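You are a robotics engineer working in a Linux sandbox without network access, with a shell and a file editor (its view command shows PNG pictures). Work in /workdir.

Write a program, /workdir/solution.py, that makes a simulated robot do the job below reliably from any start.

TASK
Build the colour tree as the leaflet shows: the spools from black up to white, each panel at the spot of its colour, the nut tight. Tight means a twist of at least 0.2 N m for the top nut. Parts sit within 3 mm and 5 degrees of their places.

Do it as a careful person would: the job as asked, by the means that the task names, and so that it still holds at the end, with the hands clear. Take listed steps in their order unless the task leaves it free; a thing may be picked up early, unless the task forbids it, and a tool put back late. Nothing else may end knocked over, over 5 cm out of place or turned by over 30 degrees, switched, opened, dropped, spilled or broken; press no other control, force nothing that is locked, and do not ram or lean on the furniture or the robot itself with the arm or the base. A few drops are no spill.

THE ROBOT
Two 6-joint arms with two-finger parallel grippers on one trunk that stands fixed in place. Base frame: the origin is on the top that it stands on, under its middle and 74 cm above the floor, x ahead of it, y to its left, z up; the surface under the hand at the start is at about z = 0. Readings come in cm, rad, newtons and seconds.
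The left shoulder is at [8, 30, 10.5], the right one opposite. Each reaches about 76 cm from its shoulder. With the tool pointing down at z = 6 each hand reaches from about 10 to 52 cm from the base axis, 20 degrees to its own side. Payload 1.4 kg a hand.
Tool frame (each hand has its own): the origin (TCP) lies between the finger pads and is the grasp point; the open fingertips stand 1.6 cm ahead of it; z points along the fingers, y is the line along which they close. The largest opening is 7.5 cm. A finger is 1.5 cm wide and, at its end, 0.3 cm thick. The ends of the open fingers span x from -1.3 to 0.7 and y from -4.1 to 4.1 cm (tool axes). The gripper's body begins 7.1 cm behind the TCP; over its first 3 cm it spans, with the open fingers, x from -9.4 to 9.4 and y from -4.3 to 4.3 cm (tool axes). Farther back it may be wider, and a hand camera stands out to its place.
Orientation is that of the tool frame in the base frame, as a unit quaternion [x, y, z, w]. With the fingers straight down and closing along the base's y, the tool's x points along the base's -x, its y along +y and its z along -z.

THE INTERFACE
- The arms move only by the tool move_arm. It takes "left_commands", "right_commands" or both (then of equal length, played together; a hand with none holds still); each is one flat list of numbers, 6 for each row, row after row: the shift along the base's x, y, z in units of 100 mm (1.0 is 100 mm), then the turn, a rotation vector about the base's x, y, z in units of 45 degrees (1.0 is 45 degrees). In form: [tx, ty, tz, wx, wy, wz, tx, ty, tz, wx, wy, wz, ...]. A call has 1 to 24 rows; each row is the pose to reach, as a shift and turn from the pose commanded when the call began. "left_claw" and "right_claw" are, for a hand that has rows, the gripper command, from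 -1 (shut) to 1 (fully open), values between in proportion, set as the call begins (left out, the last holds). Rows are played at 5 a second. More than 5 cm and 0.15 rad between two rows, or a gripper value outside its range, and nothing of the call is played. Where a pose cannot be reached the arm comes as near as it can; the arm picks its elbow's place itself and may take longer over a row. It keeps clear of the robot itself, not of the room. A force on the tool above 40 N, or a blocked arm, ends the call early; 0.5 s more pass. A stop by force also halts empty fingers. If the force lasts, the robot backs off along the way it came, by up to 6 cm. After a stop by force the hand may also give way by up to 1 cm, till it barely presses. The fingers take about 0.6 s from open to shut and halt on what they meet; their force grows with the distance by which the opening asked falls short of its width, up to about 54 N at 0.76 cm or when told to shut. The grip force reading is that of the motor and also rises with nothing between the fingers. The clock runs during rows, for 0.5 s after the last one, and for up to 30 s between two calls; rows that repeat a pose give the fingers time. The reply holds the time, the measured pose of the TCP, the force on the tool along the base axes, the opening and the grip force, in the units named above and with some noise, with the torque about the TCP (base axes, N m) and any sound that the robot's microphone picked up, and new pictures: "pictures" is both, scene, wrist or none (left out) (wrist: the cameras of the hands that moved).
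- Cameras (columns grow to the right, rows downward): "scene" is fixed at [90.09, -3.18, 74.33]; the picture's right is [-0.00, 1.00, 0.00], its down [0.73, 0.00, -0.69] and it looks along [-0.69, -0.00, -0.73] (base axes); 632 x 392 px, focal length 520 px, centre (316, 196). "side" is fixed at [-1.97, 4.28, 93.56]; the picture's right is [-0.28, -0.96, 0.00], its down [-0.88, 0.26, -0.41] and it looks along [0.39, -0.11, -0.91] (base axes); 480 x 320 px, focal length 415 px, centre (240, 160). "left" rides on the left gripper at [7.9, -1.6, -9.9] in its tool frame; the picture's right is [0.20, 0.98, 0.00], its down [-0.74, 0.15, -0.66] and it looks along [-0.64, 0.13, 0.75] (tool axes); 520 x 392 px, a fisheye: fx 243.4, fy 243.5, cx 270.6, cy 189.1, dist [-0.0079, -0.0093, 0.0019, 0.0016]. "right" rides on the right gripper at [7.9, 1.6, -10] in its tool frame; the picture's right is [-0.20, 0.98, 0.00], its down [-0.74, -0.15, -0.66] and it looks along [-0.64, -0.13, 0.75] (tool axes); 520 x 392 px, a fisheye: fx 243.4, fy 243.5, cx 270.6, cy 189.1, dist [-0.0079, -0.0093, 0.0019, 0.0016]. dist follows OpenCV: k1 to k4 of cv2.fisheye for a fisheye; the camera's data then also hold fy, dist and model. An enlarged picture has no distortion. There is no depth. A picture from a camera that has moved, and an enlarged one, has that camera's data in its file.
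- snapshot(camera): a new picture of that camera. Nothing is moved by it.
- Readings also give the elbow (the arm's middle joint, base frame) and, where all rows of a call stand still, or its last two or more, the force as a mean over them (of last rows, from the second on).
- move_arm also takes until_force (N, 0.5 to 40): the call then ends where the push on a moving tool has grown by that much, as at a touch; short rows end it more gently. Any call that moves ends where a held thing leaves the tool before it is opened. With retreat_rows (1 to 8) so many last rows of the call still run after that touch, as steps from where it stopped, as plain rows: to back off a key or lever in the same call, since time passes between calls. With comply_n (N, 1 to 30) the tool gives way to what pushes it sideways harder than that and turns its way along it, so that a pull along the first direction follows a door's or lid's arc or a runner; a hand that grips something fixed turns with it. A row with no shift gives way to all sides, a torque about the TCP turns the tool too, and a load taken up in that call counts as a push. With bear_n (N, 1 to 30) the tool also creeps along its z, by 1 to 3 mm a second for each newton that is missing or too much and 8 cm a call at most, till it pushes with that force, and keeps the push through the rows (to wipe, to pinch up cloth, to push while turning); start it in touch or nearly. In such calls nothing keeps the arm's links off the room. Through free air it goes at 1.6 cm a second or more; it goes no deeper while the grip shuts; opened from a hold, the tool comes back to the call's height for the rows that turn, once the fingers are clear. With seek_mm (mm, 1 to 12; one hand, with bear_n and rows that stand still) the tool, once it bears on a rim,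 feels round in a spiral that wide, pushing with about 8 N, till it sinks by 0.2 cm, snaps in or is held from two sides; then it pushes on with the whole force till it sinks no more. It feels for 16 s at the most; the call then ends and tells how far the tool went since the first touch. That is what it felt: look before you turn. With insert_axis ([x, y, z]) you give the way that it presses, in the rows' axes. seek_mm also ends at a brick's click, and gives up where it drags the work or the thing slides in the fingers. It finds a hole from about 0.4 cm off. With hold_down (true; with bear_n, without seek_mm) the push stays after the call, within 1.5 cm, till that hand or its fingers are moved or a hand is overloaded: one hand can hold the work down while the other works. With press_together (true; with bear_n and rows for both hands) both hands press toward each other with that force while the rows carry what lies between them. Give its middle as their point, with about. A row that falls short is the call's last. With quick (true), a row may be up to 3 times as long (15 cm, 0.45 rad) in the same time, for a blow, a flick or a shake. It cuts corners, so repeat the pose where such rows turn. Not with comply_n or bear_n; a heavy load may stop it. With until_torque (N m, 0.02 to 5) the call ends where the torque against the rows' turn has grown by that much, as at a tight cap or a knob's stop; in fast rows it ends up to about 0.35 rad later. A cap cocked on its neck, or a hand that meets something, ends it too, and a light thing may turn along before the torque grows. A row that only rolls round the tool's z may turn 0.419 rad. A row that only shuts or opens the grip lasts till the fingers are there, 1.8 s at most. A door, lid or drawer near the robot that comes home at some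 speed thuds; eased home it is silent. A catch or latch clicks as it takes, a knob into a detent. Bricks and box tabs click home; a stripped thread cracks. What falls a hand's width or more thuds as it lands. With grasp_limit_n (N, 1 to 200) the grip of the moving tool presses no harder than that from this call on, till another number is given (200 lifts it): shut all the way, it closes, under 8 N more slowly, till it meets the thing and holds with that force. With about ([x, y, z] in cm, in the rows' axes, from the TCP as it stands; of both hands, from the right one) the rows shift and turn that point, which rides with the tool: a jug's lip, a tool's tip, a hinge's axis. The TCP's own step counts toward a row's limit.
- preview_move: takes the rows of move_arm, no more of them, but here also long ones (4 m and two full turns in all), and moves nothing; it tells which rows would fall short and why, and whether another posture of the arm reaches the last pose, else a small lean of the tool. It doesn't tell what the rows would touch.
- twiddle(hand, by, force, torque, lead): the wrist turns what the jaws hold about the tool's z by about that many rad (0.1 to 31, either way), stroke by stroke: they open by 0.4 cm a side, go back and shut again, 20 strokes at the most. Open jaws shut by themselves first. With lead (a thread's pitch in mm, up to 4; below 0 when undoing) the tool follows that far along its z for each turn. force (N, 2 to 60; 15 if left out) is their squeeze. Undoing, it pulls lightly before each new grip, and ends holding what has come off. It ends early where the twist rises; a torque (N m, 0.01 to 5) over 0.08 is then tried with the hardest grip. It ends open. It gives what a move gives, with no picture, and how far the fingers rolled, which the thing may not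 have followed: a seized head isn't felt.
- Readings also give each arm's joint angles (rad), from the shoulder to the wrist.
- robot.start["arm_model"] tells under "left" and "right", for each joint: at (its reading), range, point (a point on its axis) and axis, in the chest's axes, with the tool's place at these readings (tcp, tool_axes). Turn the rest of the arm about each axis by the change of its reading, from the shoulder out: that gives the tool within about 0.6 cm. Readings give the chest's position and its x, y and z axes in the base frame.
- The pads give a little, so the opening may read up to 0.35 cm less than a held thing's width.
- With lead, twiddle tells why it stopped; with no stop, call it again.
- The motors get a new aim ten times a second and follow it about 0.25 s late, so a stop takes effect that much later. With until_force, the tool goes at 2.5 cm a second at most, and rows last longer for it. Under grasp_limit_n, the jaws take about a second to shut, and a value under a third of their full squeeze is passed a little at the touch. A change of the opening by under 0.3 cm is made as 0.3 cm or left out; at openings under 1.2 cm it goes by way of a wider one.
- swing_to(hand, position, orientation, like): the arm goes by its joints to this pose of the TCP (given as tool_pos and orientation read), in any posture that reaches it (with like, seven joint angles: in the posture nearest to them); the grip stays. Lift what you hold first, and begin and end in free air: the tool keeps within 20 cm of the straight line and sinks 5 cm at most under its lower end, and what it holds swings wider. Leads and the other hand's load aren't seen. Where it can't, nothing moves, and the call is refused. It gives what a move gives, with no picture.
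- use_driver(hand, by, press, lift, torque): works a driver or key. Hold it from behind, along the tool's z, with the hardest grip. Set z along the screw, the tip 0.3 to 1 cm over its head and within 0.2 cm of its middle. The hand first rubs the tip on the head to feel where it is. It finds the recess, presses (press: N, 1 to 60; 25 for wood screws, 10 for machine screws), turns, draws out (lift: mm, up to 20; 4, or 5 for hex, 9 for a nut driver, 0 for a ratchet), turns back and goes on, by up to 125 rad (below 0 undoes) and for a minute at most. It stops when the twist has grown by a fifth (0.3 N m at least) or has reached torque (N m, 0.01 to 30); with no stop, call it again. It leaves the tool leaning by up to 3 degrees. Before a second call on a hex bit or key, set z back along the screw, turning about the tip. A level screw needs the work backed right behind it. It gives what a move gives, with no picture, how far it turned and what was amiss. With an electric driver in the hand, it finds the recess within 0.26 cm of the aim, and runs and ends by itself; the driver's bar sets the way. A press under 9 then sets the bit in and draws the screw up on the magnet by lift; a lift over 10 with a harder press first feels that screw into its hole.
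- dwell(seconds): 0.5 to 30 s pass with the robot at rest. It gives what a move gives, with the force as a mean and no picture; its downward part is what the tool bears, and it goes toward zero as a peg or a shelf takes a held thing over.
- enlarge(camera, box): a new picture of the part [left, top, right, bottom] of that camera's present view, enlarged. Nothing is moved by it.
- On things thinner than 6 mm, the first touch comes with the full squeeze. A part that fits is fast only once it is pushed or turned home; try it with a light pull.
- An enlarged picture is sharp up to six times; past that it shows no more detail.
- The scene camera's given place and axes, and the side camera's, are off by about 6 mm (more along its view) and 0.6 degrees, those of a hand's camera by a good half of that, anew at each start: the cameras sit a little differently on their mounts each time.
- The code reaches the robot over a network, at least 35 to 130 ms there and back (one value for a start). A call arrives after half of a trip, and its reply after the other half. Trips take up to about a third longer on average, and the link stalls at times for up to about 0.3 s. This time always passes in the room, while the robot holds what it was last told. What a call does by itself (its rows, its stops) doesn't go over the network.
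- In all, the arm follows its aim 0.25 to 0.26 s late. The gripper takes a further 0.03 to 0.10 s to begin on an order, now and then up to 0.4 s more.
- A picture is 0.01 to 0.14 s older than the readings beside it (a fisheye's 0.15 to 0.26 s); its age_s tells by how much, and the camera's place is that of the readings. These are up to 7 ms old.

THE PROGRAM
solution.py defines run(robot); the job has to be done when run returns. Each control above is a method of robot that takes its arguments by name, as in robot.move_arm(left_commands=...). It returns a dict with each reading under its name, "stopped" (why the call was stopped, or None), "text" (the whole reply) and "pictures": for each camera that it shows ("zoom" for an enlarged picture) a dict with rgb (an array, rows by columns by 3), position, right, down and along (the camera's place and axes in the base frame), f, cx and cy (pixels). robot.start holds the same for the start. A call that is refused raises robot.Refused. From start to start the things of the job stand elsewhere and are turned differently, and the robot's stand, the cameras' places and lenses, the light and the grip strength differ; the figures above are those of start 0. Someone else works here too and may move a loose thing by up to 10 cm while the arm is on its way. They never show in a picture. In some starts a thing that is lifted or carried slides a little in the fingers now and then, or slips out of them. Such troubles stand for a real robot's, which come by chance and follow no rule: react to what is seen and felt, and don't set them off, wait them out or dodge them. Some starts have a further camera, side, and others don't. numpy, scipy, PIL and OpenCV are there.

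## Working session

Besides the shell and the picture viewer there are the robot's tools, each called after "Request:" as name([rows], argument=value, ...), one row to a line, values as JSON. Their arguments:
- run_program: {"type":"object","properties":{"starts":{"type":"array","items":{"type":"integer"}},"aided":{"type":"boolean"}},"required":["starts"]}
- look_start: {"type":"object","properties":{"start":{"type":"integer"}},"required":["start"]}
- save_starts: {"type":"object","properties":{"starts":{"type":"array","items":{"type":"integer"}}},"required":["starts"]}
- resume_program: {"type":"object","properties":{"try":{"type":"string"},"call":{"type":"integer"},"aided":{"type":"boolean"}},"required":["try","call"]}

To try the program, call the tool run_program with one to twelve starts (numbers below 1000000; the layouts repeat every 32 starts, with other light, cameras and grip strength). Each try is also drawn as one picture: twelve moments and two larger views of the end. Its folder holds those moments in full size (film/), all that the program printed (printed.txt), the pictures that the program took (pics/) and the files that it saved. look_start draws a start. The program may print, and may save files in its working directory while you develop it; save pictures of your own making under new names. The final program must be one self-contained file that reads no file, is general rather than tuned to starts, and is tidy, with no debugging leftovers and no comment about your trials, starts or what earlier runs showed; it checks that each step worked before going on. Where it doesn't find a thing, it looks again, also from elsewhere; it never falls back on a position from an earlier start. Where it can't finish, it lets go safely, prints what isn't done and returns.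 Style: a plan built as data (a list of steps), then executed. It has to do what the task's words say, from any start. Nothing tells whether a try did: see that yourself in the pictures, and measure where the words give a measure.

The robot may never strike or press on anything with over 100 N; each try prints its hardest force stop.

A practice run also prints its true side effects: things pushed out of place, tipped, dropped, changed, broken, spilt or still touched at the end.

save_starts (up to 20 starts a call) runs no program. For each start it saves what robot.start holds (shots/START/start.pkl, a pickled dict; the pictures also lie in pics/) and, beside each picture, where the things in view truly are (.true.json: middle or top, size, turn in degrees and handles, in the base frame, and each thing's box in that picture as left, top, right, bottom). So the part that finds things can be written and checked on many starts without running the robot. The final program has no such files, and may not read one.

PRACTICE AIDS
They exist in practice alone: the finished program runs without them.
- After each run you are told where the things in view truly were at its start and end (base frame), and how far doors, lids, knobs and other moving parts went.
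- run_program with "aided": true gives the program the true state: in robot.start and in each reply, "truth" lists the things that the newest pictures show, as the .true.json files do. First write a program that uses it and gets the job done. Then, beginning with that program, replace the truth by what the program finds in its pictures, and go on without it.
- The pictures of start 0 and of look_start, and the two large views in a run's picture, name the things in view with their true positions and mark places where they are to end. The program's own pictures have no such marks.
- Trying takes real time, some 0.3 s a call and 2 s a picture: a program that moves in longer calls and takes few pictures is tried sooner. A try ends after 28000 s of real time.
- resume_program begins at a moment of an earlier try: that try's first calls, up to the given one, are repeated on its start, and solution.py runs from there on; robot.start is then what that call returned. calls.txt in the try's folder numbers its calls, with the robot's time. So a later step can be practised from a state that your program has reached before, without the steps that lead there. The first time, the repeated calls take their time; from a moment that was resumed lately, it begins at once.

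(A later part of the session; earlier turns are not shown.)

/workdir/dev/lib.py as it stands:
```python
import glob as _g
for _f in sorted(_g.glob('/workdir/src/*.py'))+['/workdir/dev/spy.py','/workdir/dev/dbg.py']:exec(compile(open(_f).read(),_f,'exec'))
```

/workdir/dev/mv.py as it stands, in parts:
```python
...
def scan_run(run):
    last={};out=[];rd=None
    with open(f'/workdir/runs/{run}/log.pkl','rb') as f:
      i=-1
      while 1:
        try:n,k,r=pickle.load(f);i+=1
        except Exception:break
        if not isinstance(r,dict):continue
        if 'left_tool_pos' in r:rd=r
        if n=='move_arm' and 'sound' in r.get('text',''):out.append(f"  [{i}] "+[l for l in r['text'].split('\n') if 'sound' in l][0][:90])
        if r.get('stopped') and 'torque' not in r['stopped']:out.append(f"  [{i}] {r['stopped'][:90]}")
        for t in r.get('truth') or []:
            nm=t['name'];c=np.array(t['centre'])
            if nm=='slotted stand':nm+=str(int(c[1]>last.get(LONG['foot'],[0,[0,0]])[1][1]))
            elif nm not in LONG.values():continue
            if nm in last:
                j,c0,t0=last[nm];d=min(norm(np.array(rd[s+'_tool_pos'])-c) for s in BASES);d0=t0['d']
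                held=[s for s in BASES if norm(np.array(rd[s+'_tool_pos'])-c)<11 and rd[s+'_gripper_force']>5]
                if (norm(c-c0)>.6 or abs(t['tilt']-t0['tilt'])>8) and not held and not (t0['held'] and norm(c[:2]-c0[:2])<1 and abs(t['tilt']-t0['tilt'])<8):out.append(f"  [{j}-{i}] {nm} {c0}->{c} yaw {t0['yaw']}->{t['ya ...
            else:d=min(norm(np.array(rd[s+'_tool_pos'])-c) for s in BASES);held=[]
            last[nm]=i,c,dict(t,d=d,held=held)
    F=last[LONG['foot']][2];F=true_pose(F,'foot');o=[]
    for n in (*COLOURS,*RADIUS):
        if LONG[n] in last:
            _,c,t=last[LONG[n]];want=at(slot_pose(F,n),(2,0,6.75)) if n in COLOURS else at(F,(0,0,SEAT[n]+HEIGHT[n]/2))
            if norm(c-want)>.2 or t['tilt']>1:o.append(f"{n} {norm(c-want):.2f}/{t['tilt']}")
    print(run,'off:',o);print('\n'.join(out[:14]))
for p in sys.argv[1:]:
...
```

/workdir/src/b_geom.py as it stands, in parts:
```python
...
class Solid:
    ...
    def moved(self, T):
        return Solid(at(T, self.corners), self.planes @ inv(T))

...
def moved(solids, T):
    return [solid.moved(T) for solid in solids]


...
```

Request:
run_program(starts=[32,34,35,36,37,38,39,41,42,43], aided=true)

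```text
start 32: the program ran to its end; ended at 1912 s after 1627 calls; force stops 0; side effects: none; picture: runs/034_start32/film.png
truly, at the start (base frame, cm): colour tree foot middle [40.0, -3.3, 8.2], turned 161.0 degrees; black spool middle [8.1, -11.7, 1.2], turned -48.0 degrees; dark grey spool middle [21.2, 2.6, 1.2], turned 59.0 degrees; middle grey spool middle [30.2, -26.7, 1.2], turned -100.0 degrees; light grey spool middle [15.1, -3.5, 1.2], turned 4.0 degrees; white spool middle [16.7, 9.6, 1.2], turned -3.0 degrees; red colour panel middle [43.7, -25.5, 7.4], turned 11.0 degrees; orange colour panel middle [44.5, 19.7, 7.4], turned -33.0 degrees; yellow colour panel middle [44.9, -31.6, 7.4], turned 11.0 degrees; green colour panel middle [42.5, -19.5, 7.4], turned 11.0 degrees; blue colour panel middle [41.1, 14.5, 7.4], turned -33.0 degrees; purple colour panel middle [47.9, 25.1, 7.3], turned -33.0 degrees; top disc middle [25.2, 18.5, 0.4], turned -100.0 degrees; top nut middle [27.9, -36.2, 0.9], turned -19.0 degrees; slotted stand middle [43.3, 20.2, 1.1], turned -33.0 degrees; slotted stand middle [42.5, -26.0, 1.1], turned 11.0 degrees
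truly, at the end (base frame, cm): colour tree foot middle [40.0, -3.3, 8.2], turned 161.0 degrees; black spool middle [40.0, -3.3, 3.8], turned -176.0 degrees; dark grey spool middle [40.0, -3.3, 6.2], turned -9.0 degrees; red colour panel middle [34.5, -1.5, 7.8], turned 162.0 degrees; orange colour panel middle [35.6, -7.2, 7.8], turned -139.0 degrees; yellow colour panel middle [41.1, -9.1, 7.8], turned -79.0 degrees; green colour panel middle [45.6, -5.2, 7.8], turned -19.0 degrees; blue colour panel middle [44.5, 0.6, 7.8], turned 41.0 degrees; purple colour panel middle [38.9, 2.5, 7.8], turned 101.0 degrees; top disc middle [40.0, -3.2, 14.9], turned -129.0 degrees; top nut middle [40.0, -3.3, 16.3], turned -72.0 degrees; slotted stand middle [42.8, -26.0, 1.1], turned 11.0 degrees; slotted stand middle [43.5, 20.2, 1.1], turned -33.0 degrees
[1167] Trouble with "tighten the nut": no camera sees it together with the foot
[1279] Trouble with "tighten the nut": no camera sees it together with the foot
[1395] Trouble with "tighten the nut": no camera sees it together with the foot
[1511] Trouble with "tighten the nut": no camera sees it together with the foot
[1626] Trouble with "tighten the nut": no camera sees it together with the foot
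[1627] Not done: tighten the nut; see that the red panel still stands upright; see that the orange panel still stands upright; see that the yellow panel still stands upright; see that the green panel still stands upright; see that the blue panel still stands upright; see that the purple panel still stands upright; clear the hands

start 34: the program ran to its end; ended at 2569 s after 2582 calls; force stops 0; side effects: none; picture: runs/034_start34/film.png
truly, at the start (base frame, cm): colour tree foot middle [37.4, 19.3, 8.2], turned 78.0 degrees; black spool middle [18.8, 1.1, 1.2], turned -24.0 degrees; dark grey spool middle [16.5, 29.0, 1.2], turned 12.0 degrees; middle grey spool middle [20.2, -13.1, 1.2], turned -97.0 degrees; light grey spool middle [28.8, 5.1, 1.2], turned -96.0 degrees; white spool middle [30.9, 34.5, 1.2], turned 122.0 degrees; red colour panel middle [41.8, -5.3, 7.4], turned 0.0 degrees; orange colour panel middle [41.5, 44.3, 7.4], turned -4.0 degrees; yellow colour panel middle [41.8, -11.4, 7.4], turned 0.0 degrees; green colour panel middle [41.8, 0.9, 7.4], turned 0.0 degrees; blue colour panel middle [41.1, 38.1, 7.4], turned -4.0 degrees; purple colour panel middle [41.9, 50.5, 7.4], turned -4.0 degrees; top disc middle [12.2, 48.2, 0.4], turned -82.0 degrees; top nut middle [14.1, -6.5, 0.9], turned 57.0 degrees; slotted stand middle [40.2, 44.1, 1.1], turned -4.0 degrees; leaflet middle [59.8, 12.2, 13.3], turned -93.0 degrees
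truly, at the end (base frame, cm): colour tree foot middle [37.4, 19.3, 8.2], turned 78.0 degrees; black spool middle [37.3, 19.3, 3.8], turned 64.0 degrees; dark grey spool middle [37.3, 19.3, 6.2], turned -46.0 degrees; middle grey spool middle [37.4, 19.3, 8.6], turned -19.0 degrees; light grey spool middle [37.4, 19.4, 11.0], turned -164.0 degrees; red colour panel middle [38.7, 25.0, 7.8], turned 77.0 degrees; orange colour panel middle [33.1, 23.3, 7.8], turned 138.0 degrees; yellow colour panel middle [31.8, 17.6, 7.8], turned -164.0 degrees; green colour panel middle [36.2, 13.6, 7.8], turned -102.0 degrees; blue colour panel middle [41.7, 15.3, 7.8], turned -42.0 degrees; purple colour panel middle [43.0, 21.1, 7.8], turned 17.0 degrees; top disc middle [37.4, 19.3, 14.9], turned -124.0 degrees; top nut middle [37.4, 19.3, 16.2], turned 171.0 degrees; flat brush middle [27.2, -65.6, 17.1], turned 97.0 degrees; flat brush middle [26.2, -66.1, 16.8], turned 98.0 degrees; flat brush middle [28.4, -66.2, 15.9], turned 95.0 degrees
[1055] Trouble with "put the purple panel in its slot": it does not come to rest over its place
[1214] Trouble with "put the blue panel in its slot": no camera sees it together with the foot
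[1703] Trouble with "put the disc on the rod": the left hand does not follow
[2096] Trouble with "see that the purple panel still stands upright": no camera sees it together with the foot
[2224] Trouble with "see that the purple panel still stands upright": it is not to be found
[2359] Trouble with "see that the purple panel still stands upright": it is not to be found
[2449] Trouble with "see that the purple panel still stands upright": no camera sees it together with the foot
[2582] Trouble with "see that the purple panel still stands upright": it is not to be found
[2582] Not done: see that the purple panel still stands upright; clear the hands

start 35: the program ran to its end; ended at 1480 s after 1636 calls; force stops 0; side effects: none; picture: runs/034_start35/film.png
truly, at the start (base frame, cm): colour tree foot middle [32.0, 4.5, 8.2], turned -79.0 degrees; black spool middle [23.1, -10.9, 1.2], turned -129.0 degrees; dark grey spool middle [24.8, 20.4, 1.2], turned 25.0 degrees; middle grey spool middle [25.9, -27.7, 1.2], turned 81.0 degrees; light grey spool middle [15.2, -3.0, 1.2], turned 35.0 degrees; white spool middle [13.5, 26.4, 1.2], turned 159.0 degrees; red colour panel middle [38.9, -15.5, 7.4], turned 26.0 degrees; orange colour panel middle [43.7, 29.4, 7.4], turned -45.0 degrees; yellow colour panel middle [41.6, -21.1, 7.4], turned 26.0 degrees; green colour panel middle [36.2, -9.9, 7.4], turned 26.0 degrees; blue colour panel middle [39.4, 25.0, 7.4], turned -45.0 degrees; purple colour panel middle [48.1, 33.9, 7.4], turned -45.0 degrees; top disc middle [49.3, 50.3, 0.4], turned -11.0 degrees; top nut middle [13.9, -14.5, 0.9], turned -47.0 degrees; slotted stand middle [42.7, 30.2, 1.1], turned -45.0 degrees; slotted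 stand middle [37.9, -16.3, 1.1], turned 26.0 degrees
truly, at the end (base frame, cm): colour tree foot middle [32.0, 4.5, 8.2], turned -79.0 degrees; black spool middle [32.0, 4.5, 3.8], turned -124.0 degrees; dark grey spool middle [32.0, 4.5, 6.2], turned -30.0 degrees; middle grey spool middle [32.0, 4.5, 8.6], turned 39.0 degrees; light grey spool middle [32.0, 4.5, 11.0], turned -46.0 degrees; white spool middle [32.0, 4.5, 13.3], turned -148.0 degrees; red colour panel middle [33.1, -1.3, 7.8], turned -79.0 degrees; orange colour panel middle [37.6, 2.5, 7.8], turned -19.0 degrees; yellow colour panel middle [36.4, 8.3, 7.8], turned 41.0 degrees; green colour panel middle [30.9, 10.3, 7.8], turned 100.0 degrees; blue colour panel middle [26.5, 6.4, 7.8], turned 161.0 degrees; purple colour panel middle [27.5, 0.6, 7.8], turned -140.0 degrees; top disc middle [32.0, 4.5, 14.9], turned -42.0 degrees; top nut middle [32.0, 4.5, 16.2], turned 58.0 degrees; slotted stand middle [42.7, 30.2, 1.1], turned -45.0 degrees; slotted stand middle [38.1, -16.1, 1.1], turned 23.0 degrees
[1636] The colour tree is built.

start 36: the program ran to its end; ended at 1190 s after 1455 calls; force stops 0; side effects: none; picture: runs/034_start36/film.png
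truly, at the start (base frame, cm): colour tree foot middle [37.7, 8.6, 8.2], turned -178.0 degrees; black spool middle [14.7, -5.1, 1.2], turned -122.0 degrees; dark grey spool middle [28.6, 24.6, 1.2], turned 165.0 degrees; middle grey spool middle [17.2, -17.8, 1.2], turned 153.0 degrees; light grey spool middle [18.3, 8.5, 1.2], turned -176.0 degrees; white spool middle [16.8, 26.5, 1.2], turned 107.0 degrees; red colour panel middle [39.1, -14.8, 7.4], turned -16.0 degrees; orange colour panel middle [43.1, 32.6, 7.4], turned -6.0 degrees; yellow colour panel middle [37.4, -20.7, 7.4], turned -16.0 degrees; green colour panel middle [40.8, -8.8, 7.4], turned -16.0 degrees; blue colour panel middle [42.5, 26.4, 7.4], turned -5.0 degrees; purple colour panel middle [43.7, 38.7, 7.4], turned -6.0 degrees; top disc middle [27.0, 33.5, 0.4], turned 82.0 degrees; top nut middle [25.2, -23.5, 0.9], turned 153.0 degrees; slotted stand middle [41.8, 32.5, 1.1], turned -5.0 degrees; slotted stand middle [37.8, -14.7, 1.1], turned -16.0 degrees
truly, at the end (base frame, cm): colour tree foot middle [37.7, 8.6, 8.2], turned -178.0 degrees; black spool middle [37.7, 8.5, 3.8], turned -72.0 degrees; dark grey spool middle [37.7, 8.5, 6.2], turned 36.0 degrees; middle grey spool middle [37.7, 8.5, 8.6], turned 161.0 degrees; light grey spool middle [37.6, 8.5, 11.0], turned 115.0 degrees; white spool middle [37.7, 8.5, 13.4], turned -13.0 degrees; red colour panel middle [31.8, 8.5, 7.8], turned -178.0 degrees; orange colour panel middle [34.9, 3.4, 7.8], turned -118.0 degrees; yellow colour panel middle [40.8, 3.6, 7.8], turned -58.0 degrees; green colour panel middle [40.9, -8.8, 7.4], turned -15.0 degrees; blue colour panel middle [19.1, 29.3, 3.0], turned -102.0 degrees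; purple colour panel middle [34.3, 13.4, 7.8], turned 122.0 degrees; top disc middle [27.0, 33.5, 0.4], turned 82.0 degrees; top nut middle [25.2, -23.5, 0.9], turned 153.0 degrees; slotted stand middle [37.5, 26.1, 1.1], turned 41.0 degrees; flat brush middle [27.2, -75.6, 17.1], turned 97.0 degrees
[916] Trouble with "put the blue panel in its slot": the left hand does not follow
[1056] Trouble with "put the blue panel in its slot": it does not come to rest over its place
[1153] Trouble with "put the blue panel in its slot": no hand gets it to its slot
[1430] Trouble with "put the blue panel in its slot": it does not go in
[1443] Trouble with "put the blue panel in its slot": the blue part is not where it was
[1455] Not done: put the blue panel in its slot; put the green panel in its slot; put the disc on the rod; start the nut on its thread; tighten the nut; see that the red panel still stands upright; see that the orange panel still stands upright; see that the yellow panel still stands upright; see that the green panel still stands upright; see that the blue panel still stands upright; see that the purple panel still stands upright; clear the hands

start 37: the program ran to its end; ended at 1545 s after 1593 calls; force stops 0; side effects: none; picture: runs/034_start37/film.png
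truly, at the start (base frame, cm): colour tree foot middle [34.0, 17.2, 8.2], turned 86.0 degrees; black spool middle [7.7, 13.5, 1.2], turned 38.0 degrees; dark grey spool middle [23.8, 34.8, 1.2], turned -164.0 degrees; middle grey spool middle [15.9, 1.9, 1.2], turned 74.0 degrees; light grey spool middle [14.5, 11.6, 1.2], turned -81.0 degrees; white spool middle [29.4, 39.7, 1.2], turned -89.0 degrees; red colour panel middle [41.3, -2.7, 7.4], turned 35.0 degrees; orange colour panel middle [45.0, 44.0, 7.4], turned -36.0 degrees; yellow colour panel middle [44.8, -7.8, 7.4], turned 35.0 degrees; green colour panel middle [37.7, 2.4, 7.4], turned 35.0 degrees; blue colour panel middle [41.4, 39.0, 7.4], turned -36.0 degrees; purple colour panel middle [48.6, 49.1, 7.4], turned -36.0 degrees; top disc middle [19.6, 48.4, 0.4], turned -178.0 degrees; top nut middle [23.9, -22.5, 0.9], turned -134.0 degrees; slotted stand middle [43.9, 44.6, 1.1], turned -36.0 degrees; leaflet middle [64.9, 21.7, 13.3], turned -90.0 degrees
truly, at the end (base frame, cm): colour tree foot middle [34.0, 17.2, 8.2], turned 86.0 degrees; black spool middle [33.9, 17.3, 3.8], turned 43.0 degrees; dark grey spool middle [33.9, 17.3, 6.2], turned 87.0 degrees; middle grey spool middle [33.9, 17.3, 8.6], turned -161.0 degrees; light grey spool middle [33.9, 17.3, 11.0], turned -1.0 degrees; white spool middle [34.0, 17.3, 13.3], turned -90.0 degrees; red colour panel middle [34.3, 23.1, 7.8], turned 86.0 degrees; orange colour panel middle [29.0, 20.5, 7.8], turned 146.0 degrees; yellow colour panel middle [28.7, 14.6, 7.8], turned -153.0 degrees; green colour panel middle [33.6, 11.4, 7.8], turned -94.0 degrees; blue colour panel middle [38.8, 14.0, 7.8], turned -34.0 degrees; purple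 colour panel middle [39.3, 19.8, 7.8], turned 26.0 degrees; top disc middle [33.9, 17.2, 14.9], turned 29.0 degrees; top nut middle [34.0, 17.2, 16.2], turned -57.0 degrees; flat brush middle [27.2, -65.6, 17.1], turned 97.0 degrees; flat brush middle [26.2, -66.1, 16.8], turned 98.0 degrees
[961] Trouble with "put the purple panel in its slot": it does not go in
[1593] The colour tree is built.

start 38: the program ran to its end; ended at 803 s after 568 calls; force stops 0; side effects: none; picture: runs/034_start38/film.png
truly, at the start (base frame, cm): colour tree foot middle [20.6, -5.8, 8.2], turned 175.0 degrees; black spool middle [13.9, -18.6, 1.2], turned 44.0 degrees; dark grey spool middle [45.7, -7.9, 1.2], turned -57.0 degrees; middle grey spool middle [23.5, -31.2, 1.2], turned 22.0 degrees; light grey spool middle [35.6, -16.1, 1.2], turned -100.0 degrees; white spool middle [20.9, 8.8, 1.2], turned -25.0 degrees; red colour panel middle [43.6, -36.8, 7.4], turned 0.0 degrees; orange colour panel middle [42.6, 21.4, 7.4], turned 13.0 degrees; yellow colour panel middle [43.6, -43.0, 7.4], turned 0.0 degrees; green colour panel middle [43.6, -30.3, 7.4], turned 0.0 degrees; blue colour panel middle [44.0, 15.4, 7.4], turned 13.0 degrees; purple colour panel middle [41.3, 27.5, 7.4], turned 13.0 degrees; top disc middle [5.5, 12.8, 0.4], turned 105.0 degrees; top nut middle [19.5, -49.2, 0.9], turned -46.0 degrees; slotted stand middle [42.4, -36.8, 1.1], turned 0.0 degrees; slotted stand middle [41.5, 20.9, 1.1], turned 13.0 degrees
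truly, at the end (base frame, cm): colour tree foot middle [20.6, -5.8, 8.2], turned 175.0 degrees; black spool middle [20.6, -5.8, 3.8], turned 36.0 degrees; dark grey spool middle [20.6, -5.8, 6.2], turned 29.0 degrees; middle grey spool middle [19.1, -27.5, 1.2], turned 21.0 degrees; light grey spool middle [35.6, -16.1, 1.2], turned -100.0 degrees; white spool middle [20.9, 8.8, 1.2], turned -25.0 degrees; red colour panel middle [43.6, -36.8, 7.4], turned 0.0 degrees; orange colour panel middle [42.6, 21.4, 7.4], turned 13.0 degrees; yellow colour panel middle [43.6, -43.0, 7.4], turned 0.0 degrees; green colour panel middle [43.6, -30.3, 7.4], turned 0.0 degrees; blue colour panel middle [44.0, 15.4, 7.4], turned 13.0 degrees; purple colour panel middle [41.3, 27.5, 7.4], turned 13.0 degrees; top disc middle [5.5, 12.8, 0.4], turned 105.0 degrees; top nut middle [19.5, -49.2, 0.9], turned -46.0 degrees; slotted stand middle [42.4, -36.8, 1.1], turned 0.0 degrees; slotted stand middle [41.5, 20.9, 1.1], turned 13.0 degrees
[196] Trouble with "put the middle grey spool on the rod": the middle grey part is not where it was
[289] Trouble with "put the middle grey spool on the rod": it does not sit in its place
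[378] Trouble with "put the middle grey spool on the rod": it does not sit in its place
[472] Trouble with "put the middle grey spool on the rod": it does not sit in its place
[567] Trouble with "put the middle grey spool on the rod": it does not sit in its place
[568] Not done: put the middle grey spool on the rod; put the light grey spool on the rod; put the white spool on the rod; put the yellow panel in its slot; put the orange panel in its slot; put the red panel in its slot; put the purple panel in its slot; put the blue panel in its slot; put the green panel in its slot; put the disc on the rod; start the nut on its thread; tighten the nut; see that the red panel still stands upright; see that the orange panel still stands upright; see that the yellow panel still stands upright; see that the green panel still stands upright; see that the blue panel still stands upright; see that the purple panel still stands upright; clear the hands

start 39: the program ran to its end; ended at 753 s after 525 calls; force stops 0; side effects: none; picture: runs/034_start39/film.png
truly, at the start (base frame, cm): colour tree foot middle [39.3, 13.4, 8.2], turned 31.0 degrees; black spool middle [30.8, -12.1, 1.2], turned 24.0 degrees; dark grey spool middle [22.3, 17.3, 1.2], turned 172.0 degrees; middle grey spool middle [18.9, -18.9, 1.2], turned 107.0 degrees; light grey spool middle [21.2, -3.5, 1.2], turned -32.0 degrees; white spool middle [25.5, 38.6, 1.2], turned -114.0 degrees; red colour panel middle [45.4, -10.4, 7.4], turned 22.0 degrees; orange colour panel middle [43.5, 40.5, 7.4], turned 9.0 degrees; yellow colour panel middle [47.7, -16.1, 7.4], turned 22.0 degrees; green colour panel middle [43.0, -4.6, 7.4], turned 22.0 degrees; blue colour panel middle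 [44.5, 34.4, 7.4], turned 9.0 degrees; purple colour panel middle [42.5, 46.6, 7.4], turned 9.0 degrees; top disc middle [22.6, 9.4, 0.4], turned -111.0 degrees; top nut middle [34.8, -31.0, 0.9], turned 0.0 degrees; slotted stand middle [42.3, 40.1, 1.1], turned 9.0 degrees; slotted stand middle [44.3, -11.1, 1.1], turned 22.0 degrees
truly, at the end (base frame, cm): colour tree foot middle [39.3, 13.4, 8.2], turned 31.0 degrees; black spool middle [39.3, 13.4, 3.8], turned 57.0 degrees; dark grey spool middle [23.5, 22.8, 1.2], turned 178.0 degrees; middle grey spool middle [18.9, -18.9, 1.2], turned 107.0 degrees; light grey spool middle [21.2, -3.5, 1.2], turned -32.0 degrees; white spool middle [25.5, 38.6, 1.2], turned -114.0 degrees; red colour panel middle [45.4, -10.4, 7.4], turned 22.0 degrees; orange colour panel middle [43.5, 40.5, 7.4], turned 9.0 degrees; yellow colour panel middle [47.7, -16.1, 7.4], turned 22.0 degrees; green colour panel middle [43.0, -4.6, 7.4], turned 22.0 degrees; blue colour panel middle [44.5, 34.4, 7.4], turned 9.0 degrees; purple colour panel middle [42.5, 46.6, 7.4], turned 9.0 degrees; top disc middle [22.6, 9.4, 0.4], turned -111.0 degrees; top nut middle [34.8, -31.0, 0.9], turned 0.0 degrees; slotted stand middle [42.3, 40.1, 1.1], turned 9.0 degrees; flat brush middle [27.2, -75.6, 17.1], turned 97.0 degrees
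[150] Trouble with "put the dark grey spool on the rod": the dark grey part is not where it was
[243] Trouble with "put the dark grey spool on the rod": no camera sees it together with the foot
[338] Trouble with "put the dark grey spool on the rod": no camera sees it together with the foot
[431] Trouble with "put the dark grey spool on the rod": no camera sees it together with the foot
[524] Trouble with "put the dark grey spool on the rod": no camera sees it together with the foot
[525] Not done: put the dark grey spool on the rod; put the middle grey spool on the rod; put the light grey spool on the rod; put the white spool on the rod; put the yellow panel in its slot; put the orange panel in its slot; put the red panel in its slot; put the purple panel in its slot; put the blue panel in its slot; put the green panel in its slot; put the disc on the rod; start the nut on its thread; tighten the nut; see that the red panel still stands upright; see that the orange panel still stands upright; see that the yellow panel still stands upright; see that the green panel still stands upright; see that the blue panel still stands upright; see that the purple panel still stands upright; clear the hands

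start 41: the program ran to its end; ended at 954 s after 559 calls; force stops 0; side effects: none; picture: runs/034_start41/film.png
truly, at the start (base frame, cm): colour tree foot middle [34.0, 6.9, 8.2], turned 87.0 degrees; black spool middle [28.4, -8.4, 1.2], turned -79.0 degrees; dark grey spool middle [14.7, 5.0, 1.2], turned -141.0 degrees; middle grey spool middle [24.0, -20.9, 1.2], turned 13.0 degrees; light grey spool middle [20.9, -2.5, 1.2], turned 144.0 degrees; white spool middle [21.0, 7.1, 1.2], turned -41.0 degrees; red colour panel middle [44.4, -16.7, 7.4], turned 28.0 degrees; orange colour panel middle [44.8, 26.8, 7.4], turned -24.0 degrees; yellow colour panel middle [47.3, -22.2, 7.4], turned 28.0 degrees; green colour panel middle [41.5, -11.2, 7.4], turned 28.0 degrees; blue colour panel middle [42.4, 21.1, 7.4], turned -24.0 degrees; purple colour panel middle [47.4, 32.6, 7.3], turned -24.0 degrees; top disc middle [38.0, 45.1, 0.4], turned 51.0 degrees; top nut middle [16.0, -22.4, 0.9], turned 123.0 degrees; slotted stand middle [43.6, 27.1, 1.1], turned -24.0 degrees; slotted stand middle [43.4, -17.5, 1.1], turned 28.0 degrees
truly, at the end (base frame, cm): colour tree foot middle [34.0, 6.9, 8.2], turned 87.0 degrees; black spool middle [34.0, 6.9, 3.8], turned -153.0 degrees; dark grey spool middle [17.1, 12.8, 1.2], turned -143.0 degrees; middle grey spool middle [24.0, -20.9, 1.2], turned 13.0 degrees; light grey spool middle [20.9, -2.5, 1.2], turned 144.0 degrees; white spool middle [21.0, 7.1, 1.2], turned -41.0 degrees; red colour panel middle [44.4, -16.7, 7.4], turned 28.0 degrees; orange colour panel middle [44.8, 26.8, 7.4], turned -24.0 degrees; yellow colour panel middle [47.3, -22.2, 7.4], turned 28.0 degrees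; green colour panel middle [41.5, -11.2, 7.4], turned 28.0 degrees; blue colour panel middle [42.4, 21.1, 7.4], turned -24.0 degrees; purple colour panel middle [47.4, 32.6, 7.3], turned -24.0 degrees; top disc middle [38.0, 45.1, 0.4], turned 51.0 degrees; top nut middle [16.0, -22.4, 0.9], turned 123.0 degrees; slotted stand middle [43.6, 27.1, 1.1], turned -24.0 degrees
[137] Trouble with "put the dark grey spool on the rod": the dark grey part is not where it was
[268] Trouble with "put the dark grey spool on the rod": no camera sees it together with the foot
[357] Trouble with "put the dark grey spool on the rod": no camera sees it together with the foot
[450] Trouble with "put the dark grey spool on the rod": no camera sees it together with the foot
[557] Trouble with "put the dark grey spool on the rod": no camera sees it together with the foot
[559] Not done: put the dark grey spool on the rod; put the middle grey spool on the rod; put the light grey spool on the rod; put the white spool on the rod; put the yellow panel in its slot; put the orange panel in its slot; put the red panel in its slot; put the purple panel in its slot; put the blue panel in its slot; put the green panel in its slot; put the disc on the rod; start the nut on its thread; tighten the nut; see that the red panel still stands upright; see that the orange panel still stands upright; see that the yellow panel still stands upright; see that the green panel still stands upright; see that the blue panel still stands upright; see that the purple panel still stands upright; clear the hands

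start 42: the program ran to its end; ended at 1658 s after 1519 calls; force stops 0; side effects: none; picture: runs/034_start42/film.png
truly, at the start (base frame, cm): colour tree foot middle [38.7, -7.1, 8.2], turned 8.0 degrees; black spool middle [15.5, -6.9, 1.2], turned -50.0 degrees; dark grey spool middle [23.5, -6.4, 1.2], turned -71.0 degrees; middle grey spool middle [26.5, -24.8, 1.2], turned -22.0 degrees; light grey spool middle [11.0, -15.6, 1.2], turned -110.0 degrees; white spool middle [17.3, 5.3, 1.2], turned -174.0 degrees; red colour panel middle [38.8, -30.6, 7.3], turned 8.0 degrees; orange colour panel middle [37.0, 22.2, 7.4], turned -21.0 degrees; yellow colour panel middle [39.7, -37.0, 7.4], turned 8.0 degrees; green colour panel middle [37.9, -24.7, 7.4], turned 8.0 degrees; blue colour panel middle [34.8, 16.4, 7.4], turned -21.0 degrees; purple colour panel middle [39.2, 28.0, 7.4], turned -21.0 degrees; top disc middle [15.4, 20.9, 0.4], turned -81.0 degrees; top nut middle [24.1, -32.9, 0.9], turned 156.0 degrees; slotted stand middle [37.6, -31.2, 1.1], turned 8.0 degrees; slotted stand middle [35.7, 22.4, 1.1], turned -21.0 degrees
truly, at the end (base frame, cm): colour tree foot middle [38.7, -7.1, 8.2], turned 8.0 degrees; black spool middle [38.6, -7.0, 3.8], turned -41.0 degrees; dark grey spool middle [38.7, -7.0, 6.2], turned -145.0 degrees; middle grey spool middle [38.7, -7.0, 8.6], turned 36.0 degrees; light grey spool middle [38.7, -7.0, 11.0], turned -77.0 degrees; white spool middle [38.7, -7.0, 13.3], turned 84.0 degrees; red colour panel middle [44.5, -6.2, 7.8], turned 8.0 degrees; orange colour panel middle [40.8, -1.6, 7.8], turned 69.0 degrees; yellow colour panel middle [35.0, -2.4, 7.8], turned 128.0 degrees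; green colour panel middle [32.9, -7.9, 7.8], turned -172.0 degrees; blue colour panel middle [36.5, -12.5, 7.8], turned -112.0 degrees; purple colour panel middle [42.3, -11.7, 7.8], turned -52.0 degrees; top disc middle [38.7, -7.0, 14.9], turned -123.0 degrees; top nut middle [38.7, -7.1, 16.2], turned -65.0 degrees; slotted stand middle [37.6, -31.4, 1.1], turned 5.0 degrees; slotted stand middle [36.1, 22.4, 1.1], turned -20.0 degrees
[1519] The colour tree is built.

start 43: the program ran to its end; ended at 1508 s after 1528 calls; force stops 0; side effects: none; picture: runs/034_start43/film.png
truly, at the start (base frame, cm): colour tree foot middle [31.4, 11.7, 8.2], turned -91.0 degrees; black spool middle [22.3, -0.4, 1.2], turned -93.0 degrees; dark grey spool middle [28.3, 24.1, 1.2], turned 19.0 degrees; middle grey spool middle [16.4, -8.8, 1.2], turned -150.0 degrees; light grey spool middle [44.2, 14.0, 1.2], turned 156.0 degrees; white spool middle [15.3, 26.9, 1.2], turned 31.0 degrees; red colour panel middle [44.0, -12.2, 7.4], turned 23.0 degrees; orange colour panel middle [44.5, 31.3, 7.4], turned -34.0 degrees; yellow colour panel middle [46.4, -17.9, 7.4], turned 23.0 degrees; green colour panel middle [41.6, -6.5, 7.4], turned 23.0 degrees; blue colour panel middle [41.0, 26.1, 7.4], turned -34.0 degrees; purple colour panel middle [48.0, 36.4, 7.4], turned -34.0 degrees; top disc middle [19.0, 45.1, 0.4], turned 22.0 degrees; top nut middle [6.5, -11.6, 0.9], turned 10.0 degrees; slotted stand middle [42.9, -12.9, 1.1], turned 23.0 degrees; paint pot middle [68.0, -38.0, 5.0], turned -108.0 degrees
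truly, at the end (base frame, cm): colour tree foot middle [31.4, 11.7, 8.2], turned -91.0 degrees; black spool middle [31.4, 11.7, 3.8], turned 171.0 degrees; dark grey spool middle [31.4, 11.7, 6.2], turned 45.0 degrees; middle grey spool middle [31.4, 11.7, 8.6], turned -113.0 degrees; light grey spool middle [31.4, 11.7, 11.0], turned 144.0 degrees; white spool middle [31.4, 11.7, 13.3], turned 82.0 degrees; red colour panel middle [31.3, 5.9, 7.8], turned -91.0 degrees; orange colour panel middle [36.4, 8.7, 7.8], turned -31.0 degrees; yellow colour panel middle [36.6, 14.5, 7.8], turned 28.0 degrees; green colour panel middle [31.5, 17.6, 7.8], turned 89.0 degrees; blue colour panel middle [26.4, 14.8, 7.8], turned 149.0 degrees; purple colour panel middle [26.3, 8.9, 7.8], turned -151.0 degrees; top disc middle [31.5, 11.7, 14.9], turned -131.0 degrees; top nut middle [31.4, 11.7, 16.2], turned 142.0 degrees; flat brush middle [27.2, -75.6, 17.1], turned 97.0 degrees; slotted stand middle [43.6, 31.9, 1.1], turned -33.0 degrees
[1528] The colour tree is built.
```

```bash
cd /workdir && export OMP_NUM_THREADS=1 OPENBLAS_NUM_THREADS=1; awk 'NR%15==5' /tmp/mon.txt | cut -c1-60; df -h /workdir | tail -1
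sed -i "s/print(run,'off:',o)/print(run,'off:',o if len(o)<4 else len(o))/" dev/mv.py; python3 dev/mv.py 034
```

```text
06:41:35 1691 26.5/180/-u 25.7/357/-u 25.2/202/-u 
06:56:36 3583 21.3/337/-u 18.4/363/-u 15.0/420/-u 
07:11:36 2748 11.1/462/-u 7.9/360/-u 7.7/383/-u 
07:26:37 2328 9.6/463/-u 8.1/321/-u 7.2/350/-u 
07:41:37 1929 7.7/463/-u 7.4/323/-u 5.6/350/-u 
07:56:37 597 6.0/323/-u 0.4/0/ 0.4/14/--firecracker-init 
08:11:38 632 6.8/330/-u 0.4/0/ 0.4/14/--firecracker-init 
/dev/vda        252G   12G   70G  15% /
034_start32 off: []

034_start34 off: []

034_start35 off: []

034_start36 off: 5
  [782-783] blue colour panel [42.6 26.4  7.4]->[45.  26.8  7.5] yaw -6.0->2.0 tilt 6 hand 13->13
  [917-918] slotted stand1 [42.6 33.3  1.1]->[37.5 26.1  1.1] yaw 9.0->41.0 tilt 0 hand 11->16 was held
  [1452-1453] blue colour panel [16.1 16.4  6.8]->[19.1 29.3  3. ] yaw 77.0->-102.0 tilt 122 hand 7->17 was held
034_start37 off: []

034_start38 off: 11
  [193-194] middle grey spool [ 23.5 -31.2   1.2]->[ 19.1 -27.5   1.2] yaw 22.0->21.0 tilt 0 hand 10->8
034_start39 off: 12
  [147-148] dark grey spool [22.3 17.3  1.2]->[23.5 22.8  1.2] yaw 172.0->178.0 tilt 0 hand 19->8
034_start41 off: 12
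  [134-135] dark grey spool [14.7  5.   1.2]->[16.5 10.8  1.2] yaw -141.0->-142.0 tilt 0 hand 22->9
  [135-136] dark grey spool [16.5 10.8  1.2]->[17.1 12.8  1.2] yaw -142.0->-143.0 tilt 0 hand 9->11
034_start42 off: []

034_start43 off: []
```

```bash
cd /workdir && wc -l src/*.py dev/*.py | tail -60 && ls runs | tail -20 && cat build.sh
```

```text
   368 src/f_arm.py
   180 src/g_grasp.py
   339 src/h_skills.py
    95 src/i_survey.py
   136 src/j_plan.py
    18 dev/album.py
    71 dev/dbg.py
    49 dev/dry.py
    27 dev/e1.py
     9 dev/e10.py
    21 dev/e11.py
    16 dev/e12.py
    18 dev/e13.py
     3 dev/e14.py
    15 dev/e15.py
    22 dev/e2.py
    23 dev/e3.py
    33 dev/e4.py
    16 dev/e5.py
    54 dev/e6.py
     5 dev/e7.py
    14 dev/e8.py
    23 dev/e9.py
     4 dev/ed.py
    28 dev/fake.py
   111 dev/harn.py
    26 dev/kin0.py
     2 dev/lib.py
    40 dev/m1.py
    24 dev/m10.py
    38 dev/m11.py
    22 dev/m12.py
    19 dev/m13.py
    28 dev/m14.py
    18 dev/m15.py
     4 dev/m16.py
    24 dev/m17.py
    14 dev/m18.py
    16 dev/m19.py
    22 dev/m2.py
    27 dev/m20.py
    24 dev/m21.py
    20 dev/m22.py
    34 dev/m23.py
    20 dev/m24.py
    14 dev/m25.py
    11 dev/m3.py
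    21 dev/m4.py
    16 dev/m5.py
    22 dev/m6.py
    31 dev/m7.py
    19 dev/m8.py
    22 dev/m9.py
    31 dev/mv.py
     6 dev/replay.py
    33 dev/spy.py
    62 dev/x_base.py
    15 dev/x_tool.py
    34 dev/x_vis.py
  3335 total
027_start32
028_start33
028_start40
029_start33
030_start40
031_start33
032_start33
032_start35
032_start46
033_start35
034_start32
034_start34
034_start35
034_start36
034_start37
034_start38
034_start39
034_start41
034_start42
034_start43
#!/bin/bash
# build.sh            -> final program
# build.sh dev/exp.py -> program + spy + experiment
cd /workdir
if [ -z "$1" ]; then cat src/*.py > solution.py; else cat src/*.py dev/spy.py "$@" > solution.py; fi
python3 -c "import ast;ast.parse(open('solution.py').read())"
```

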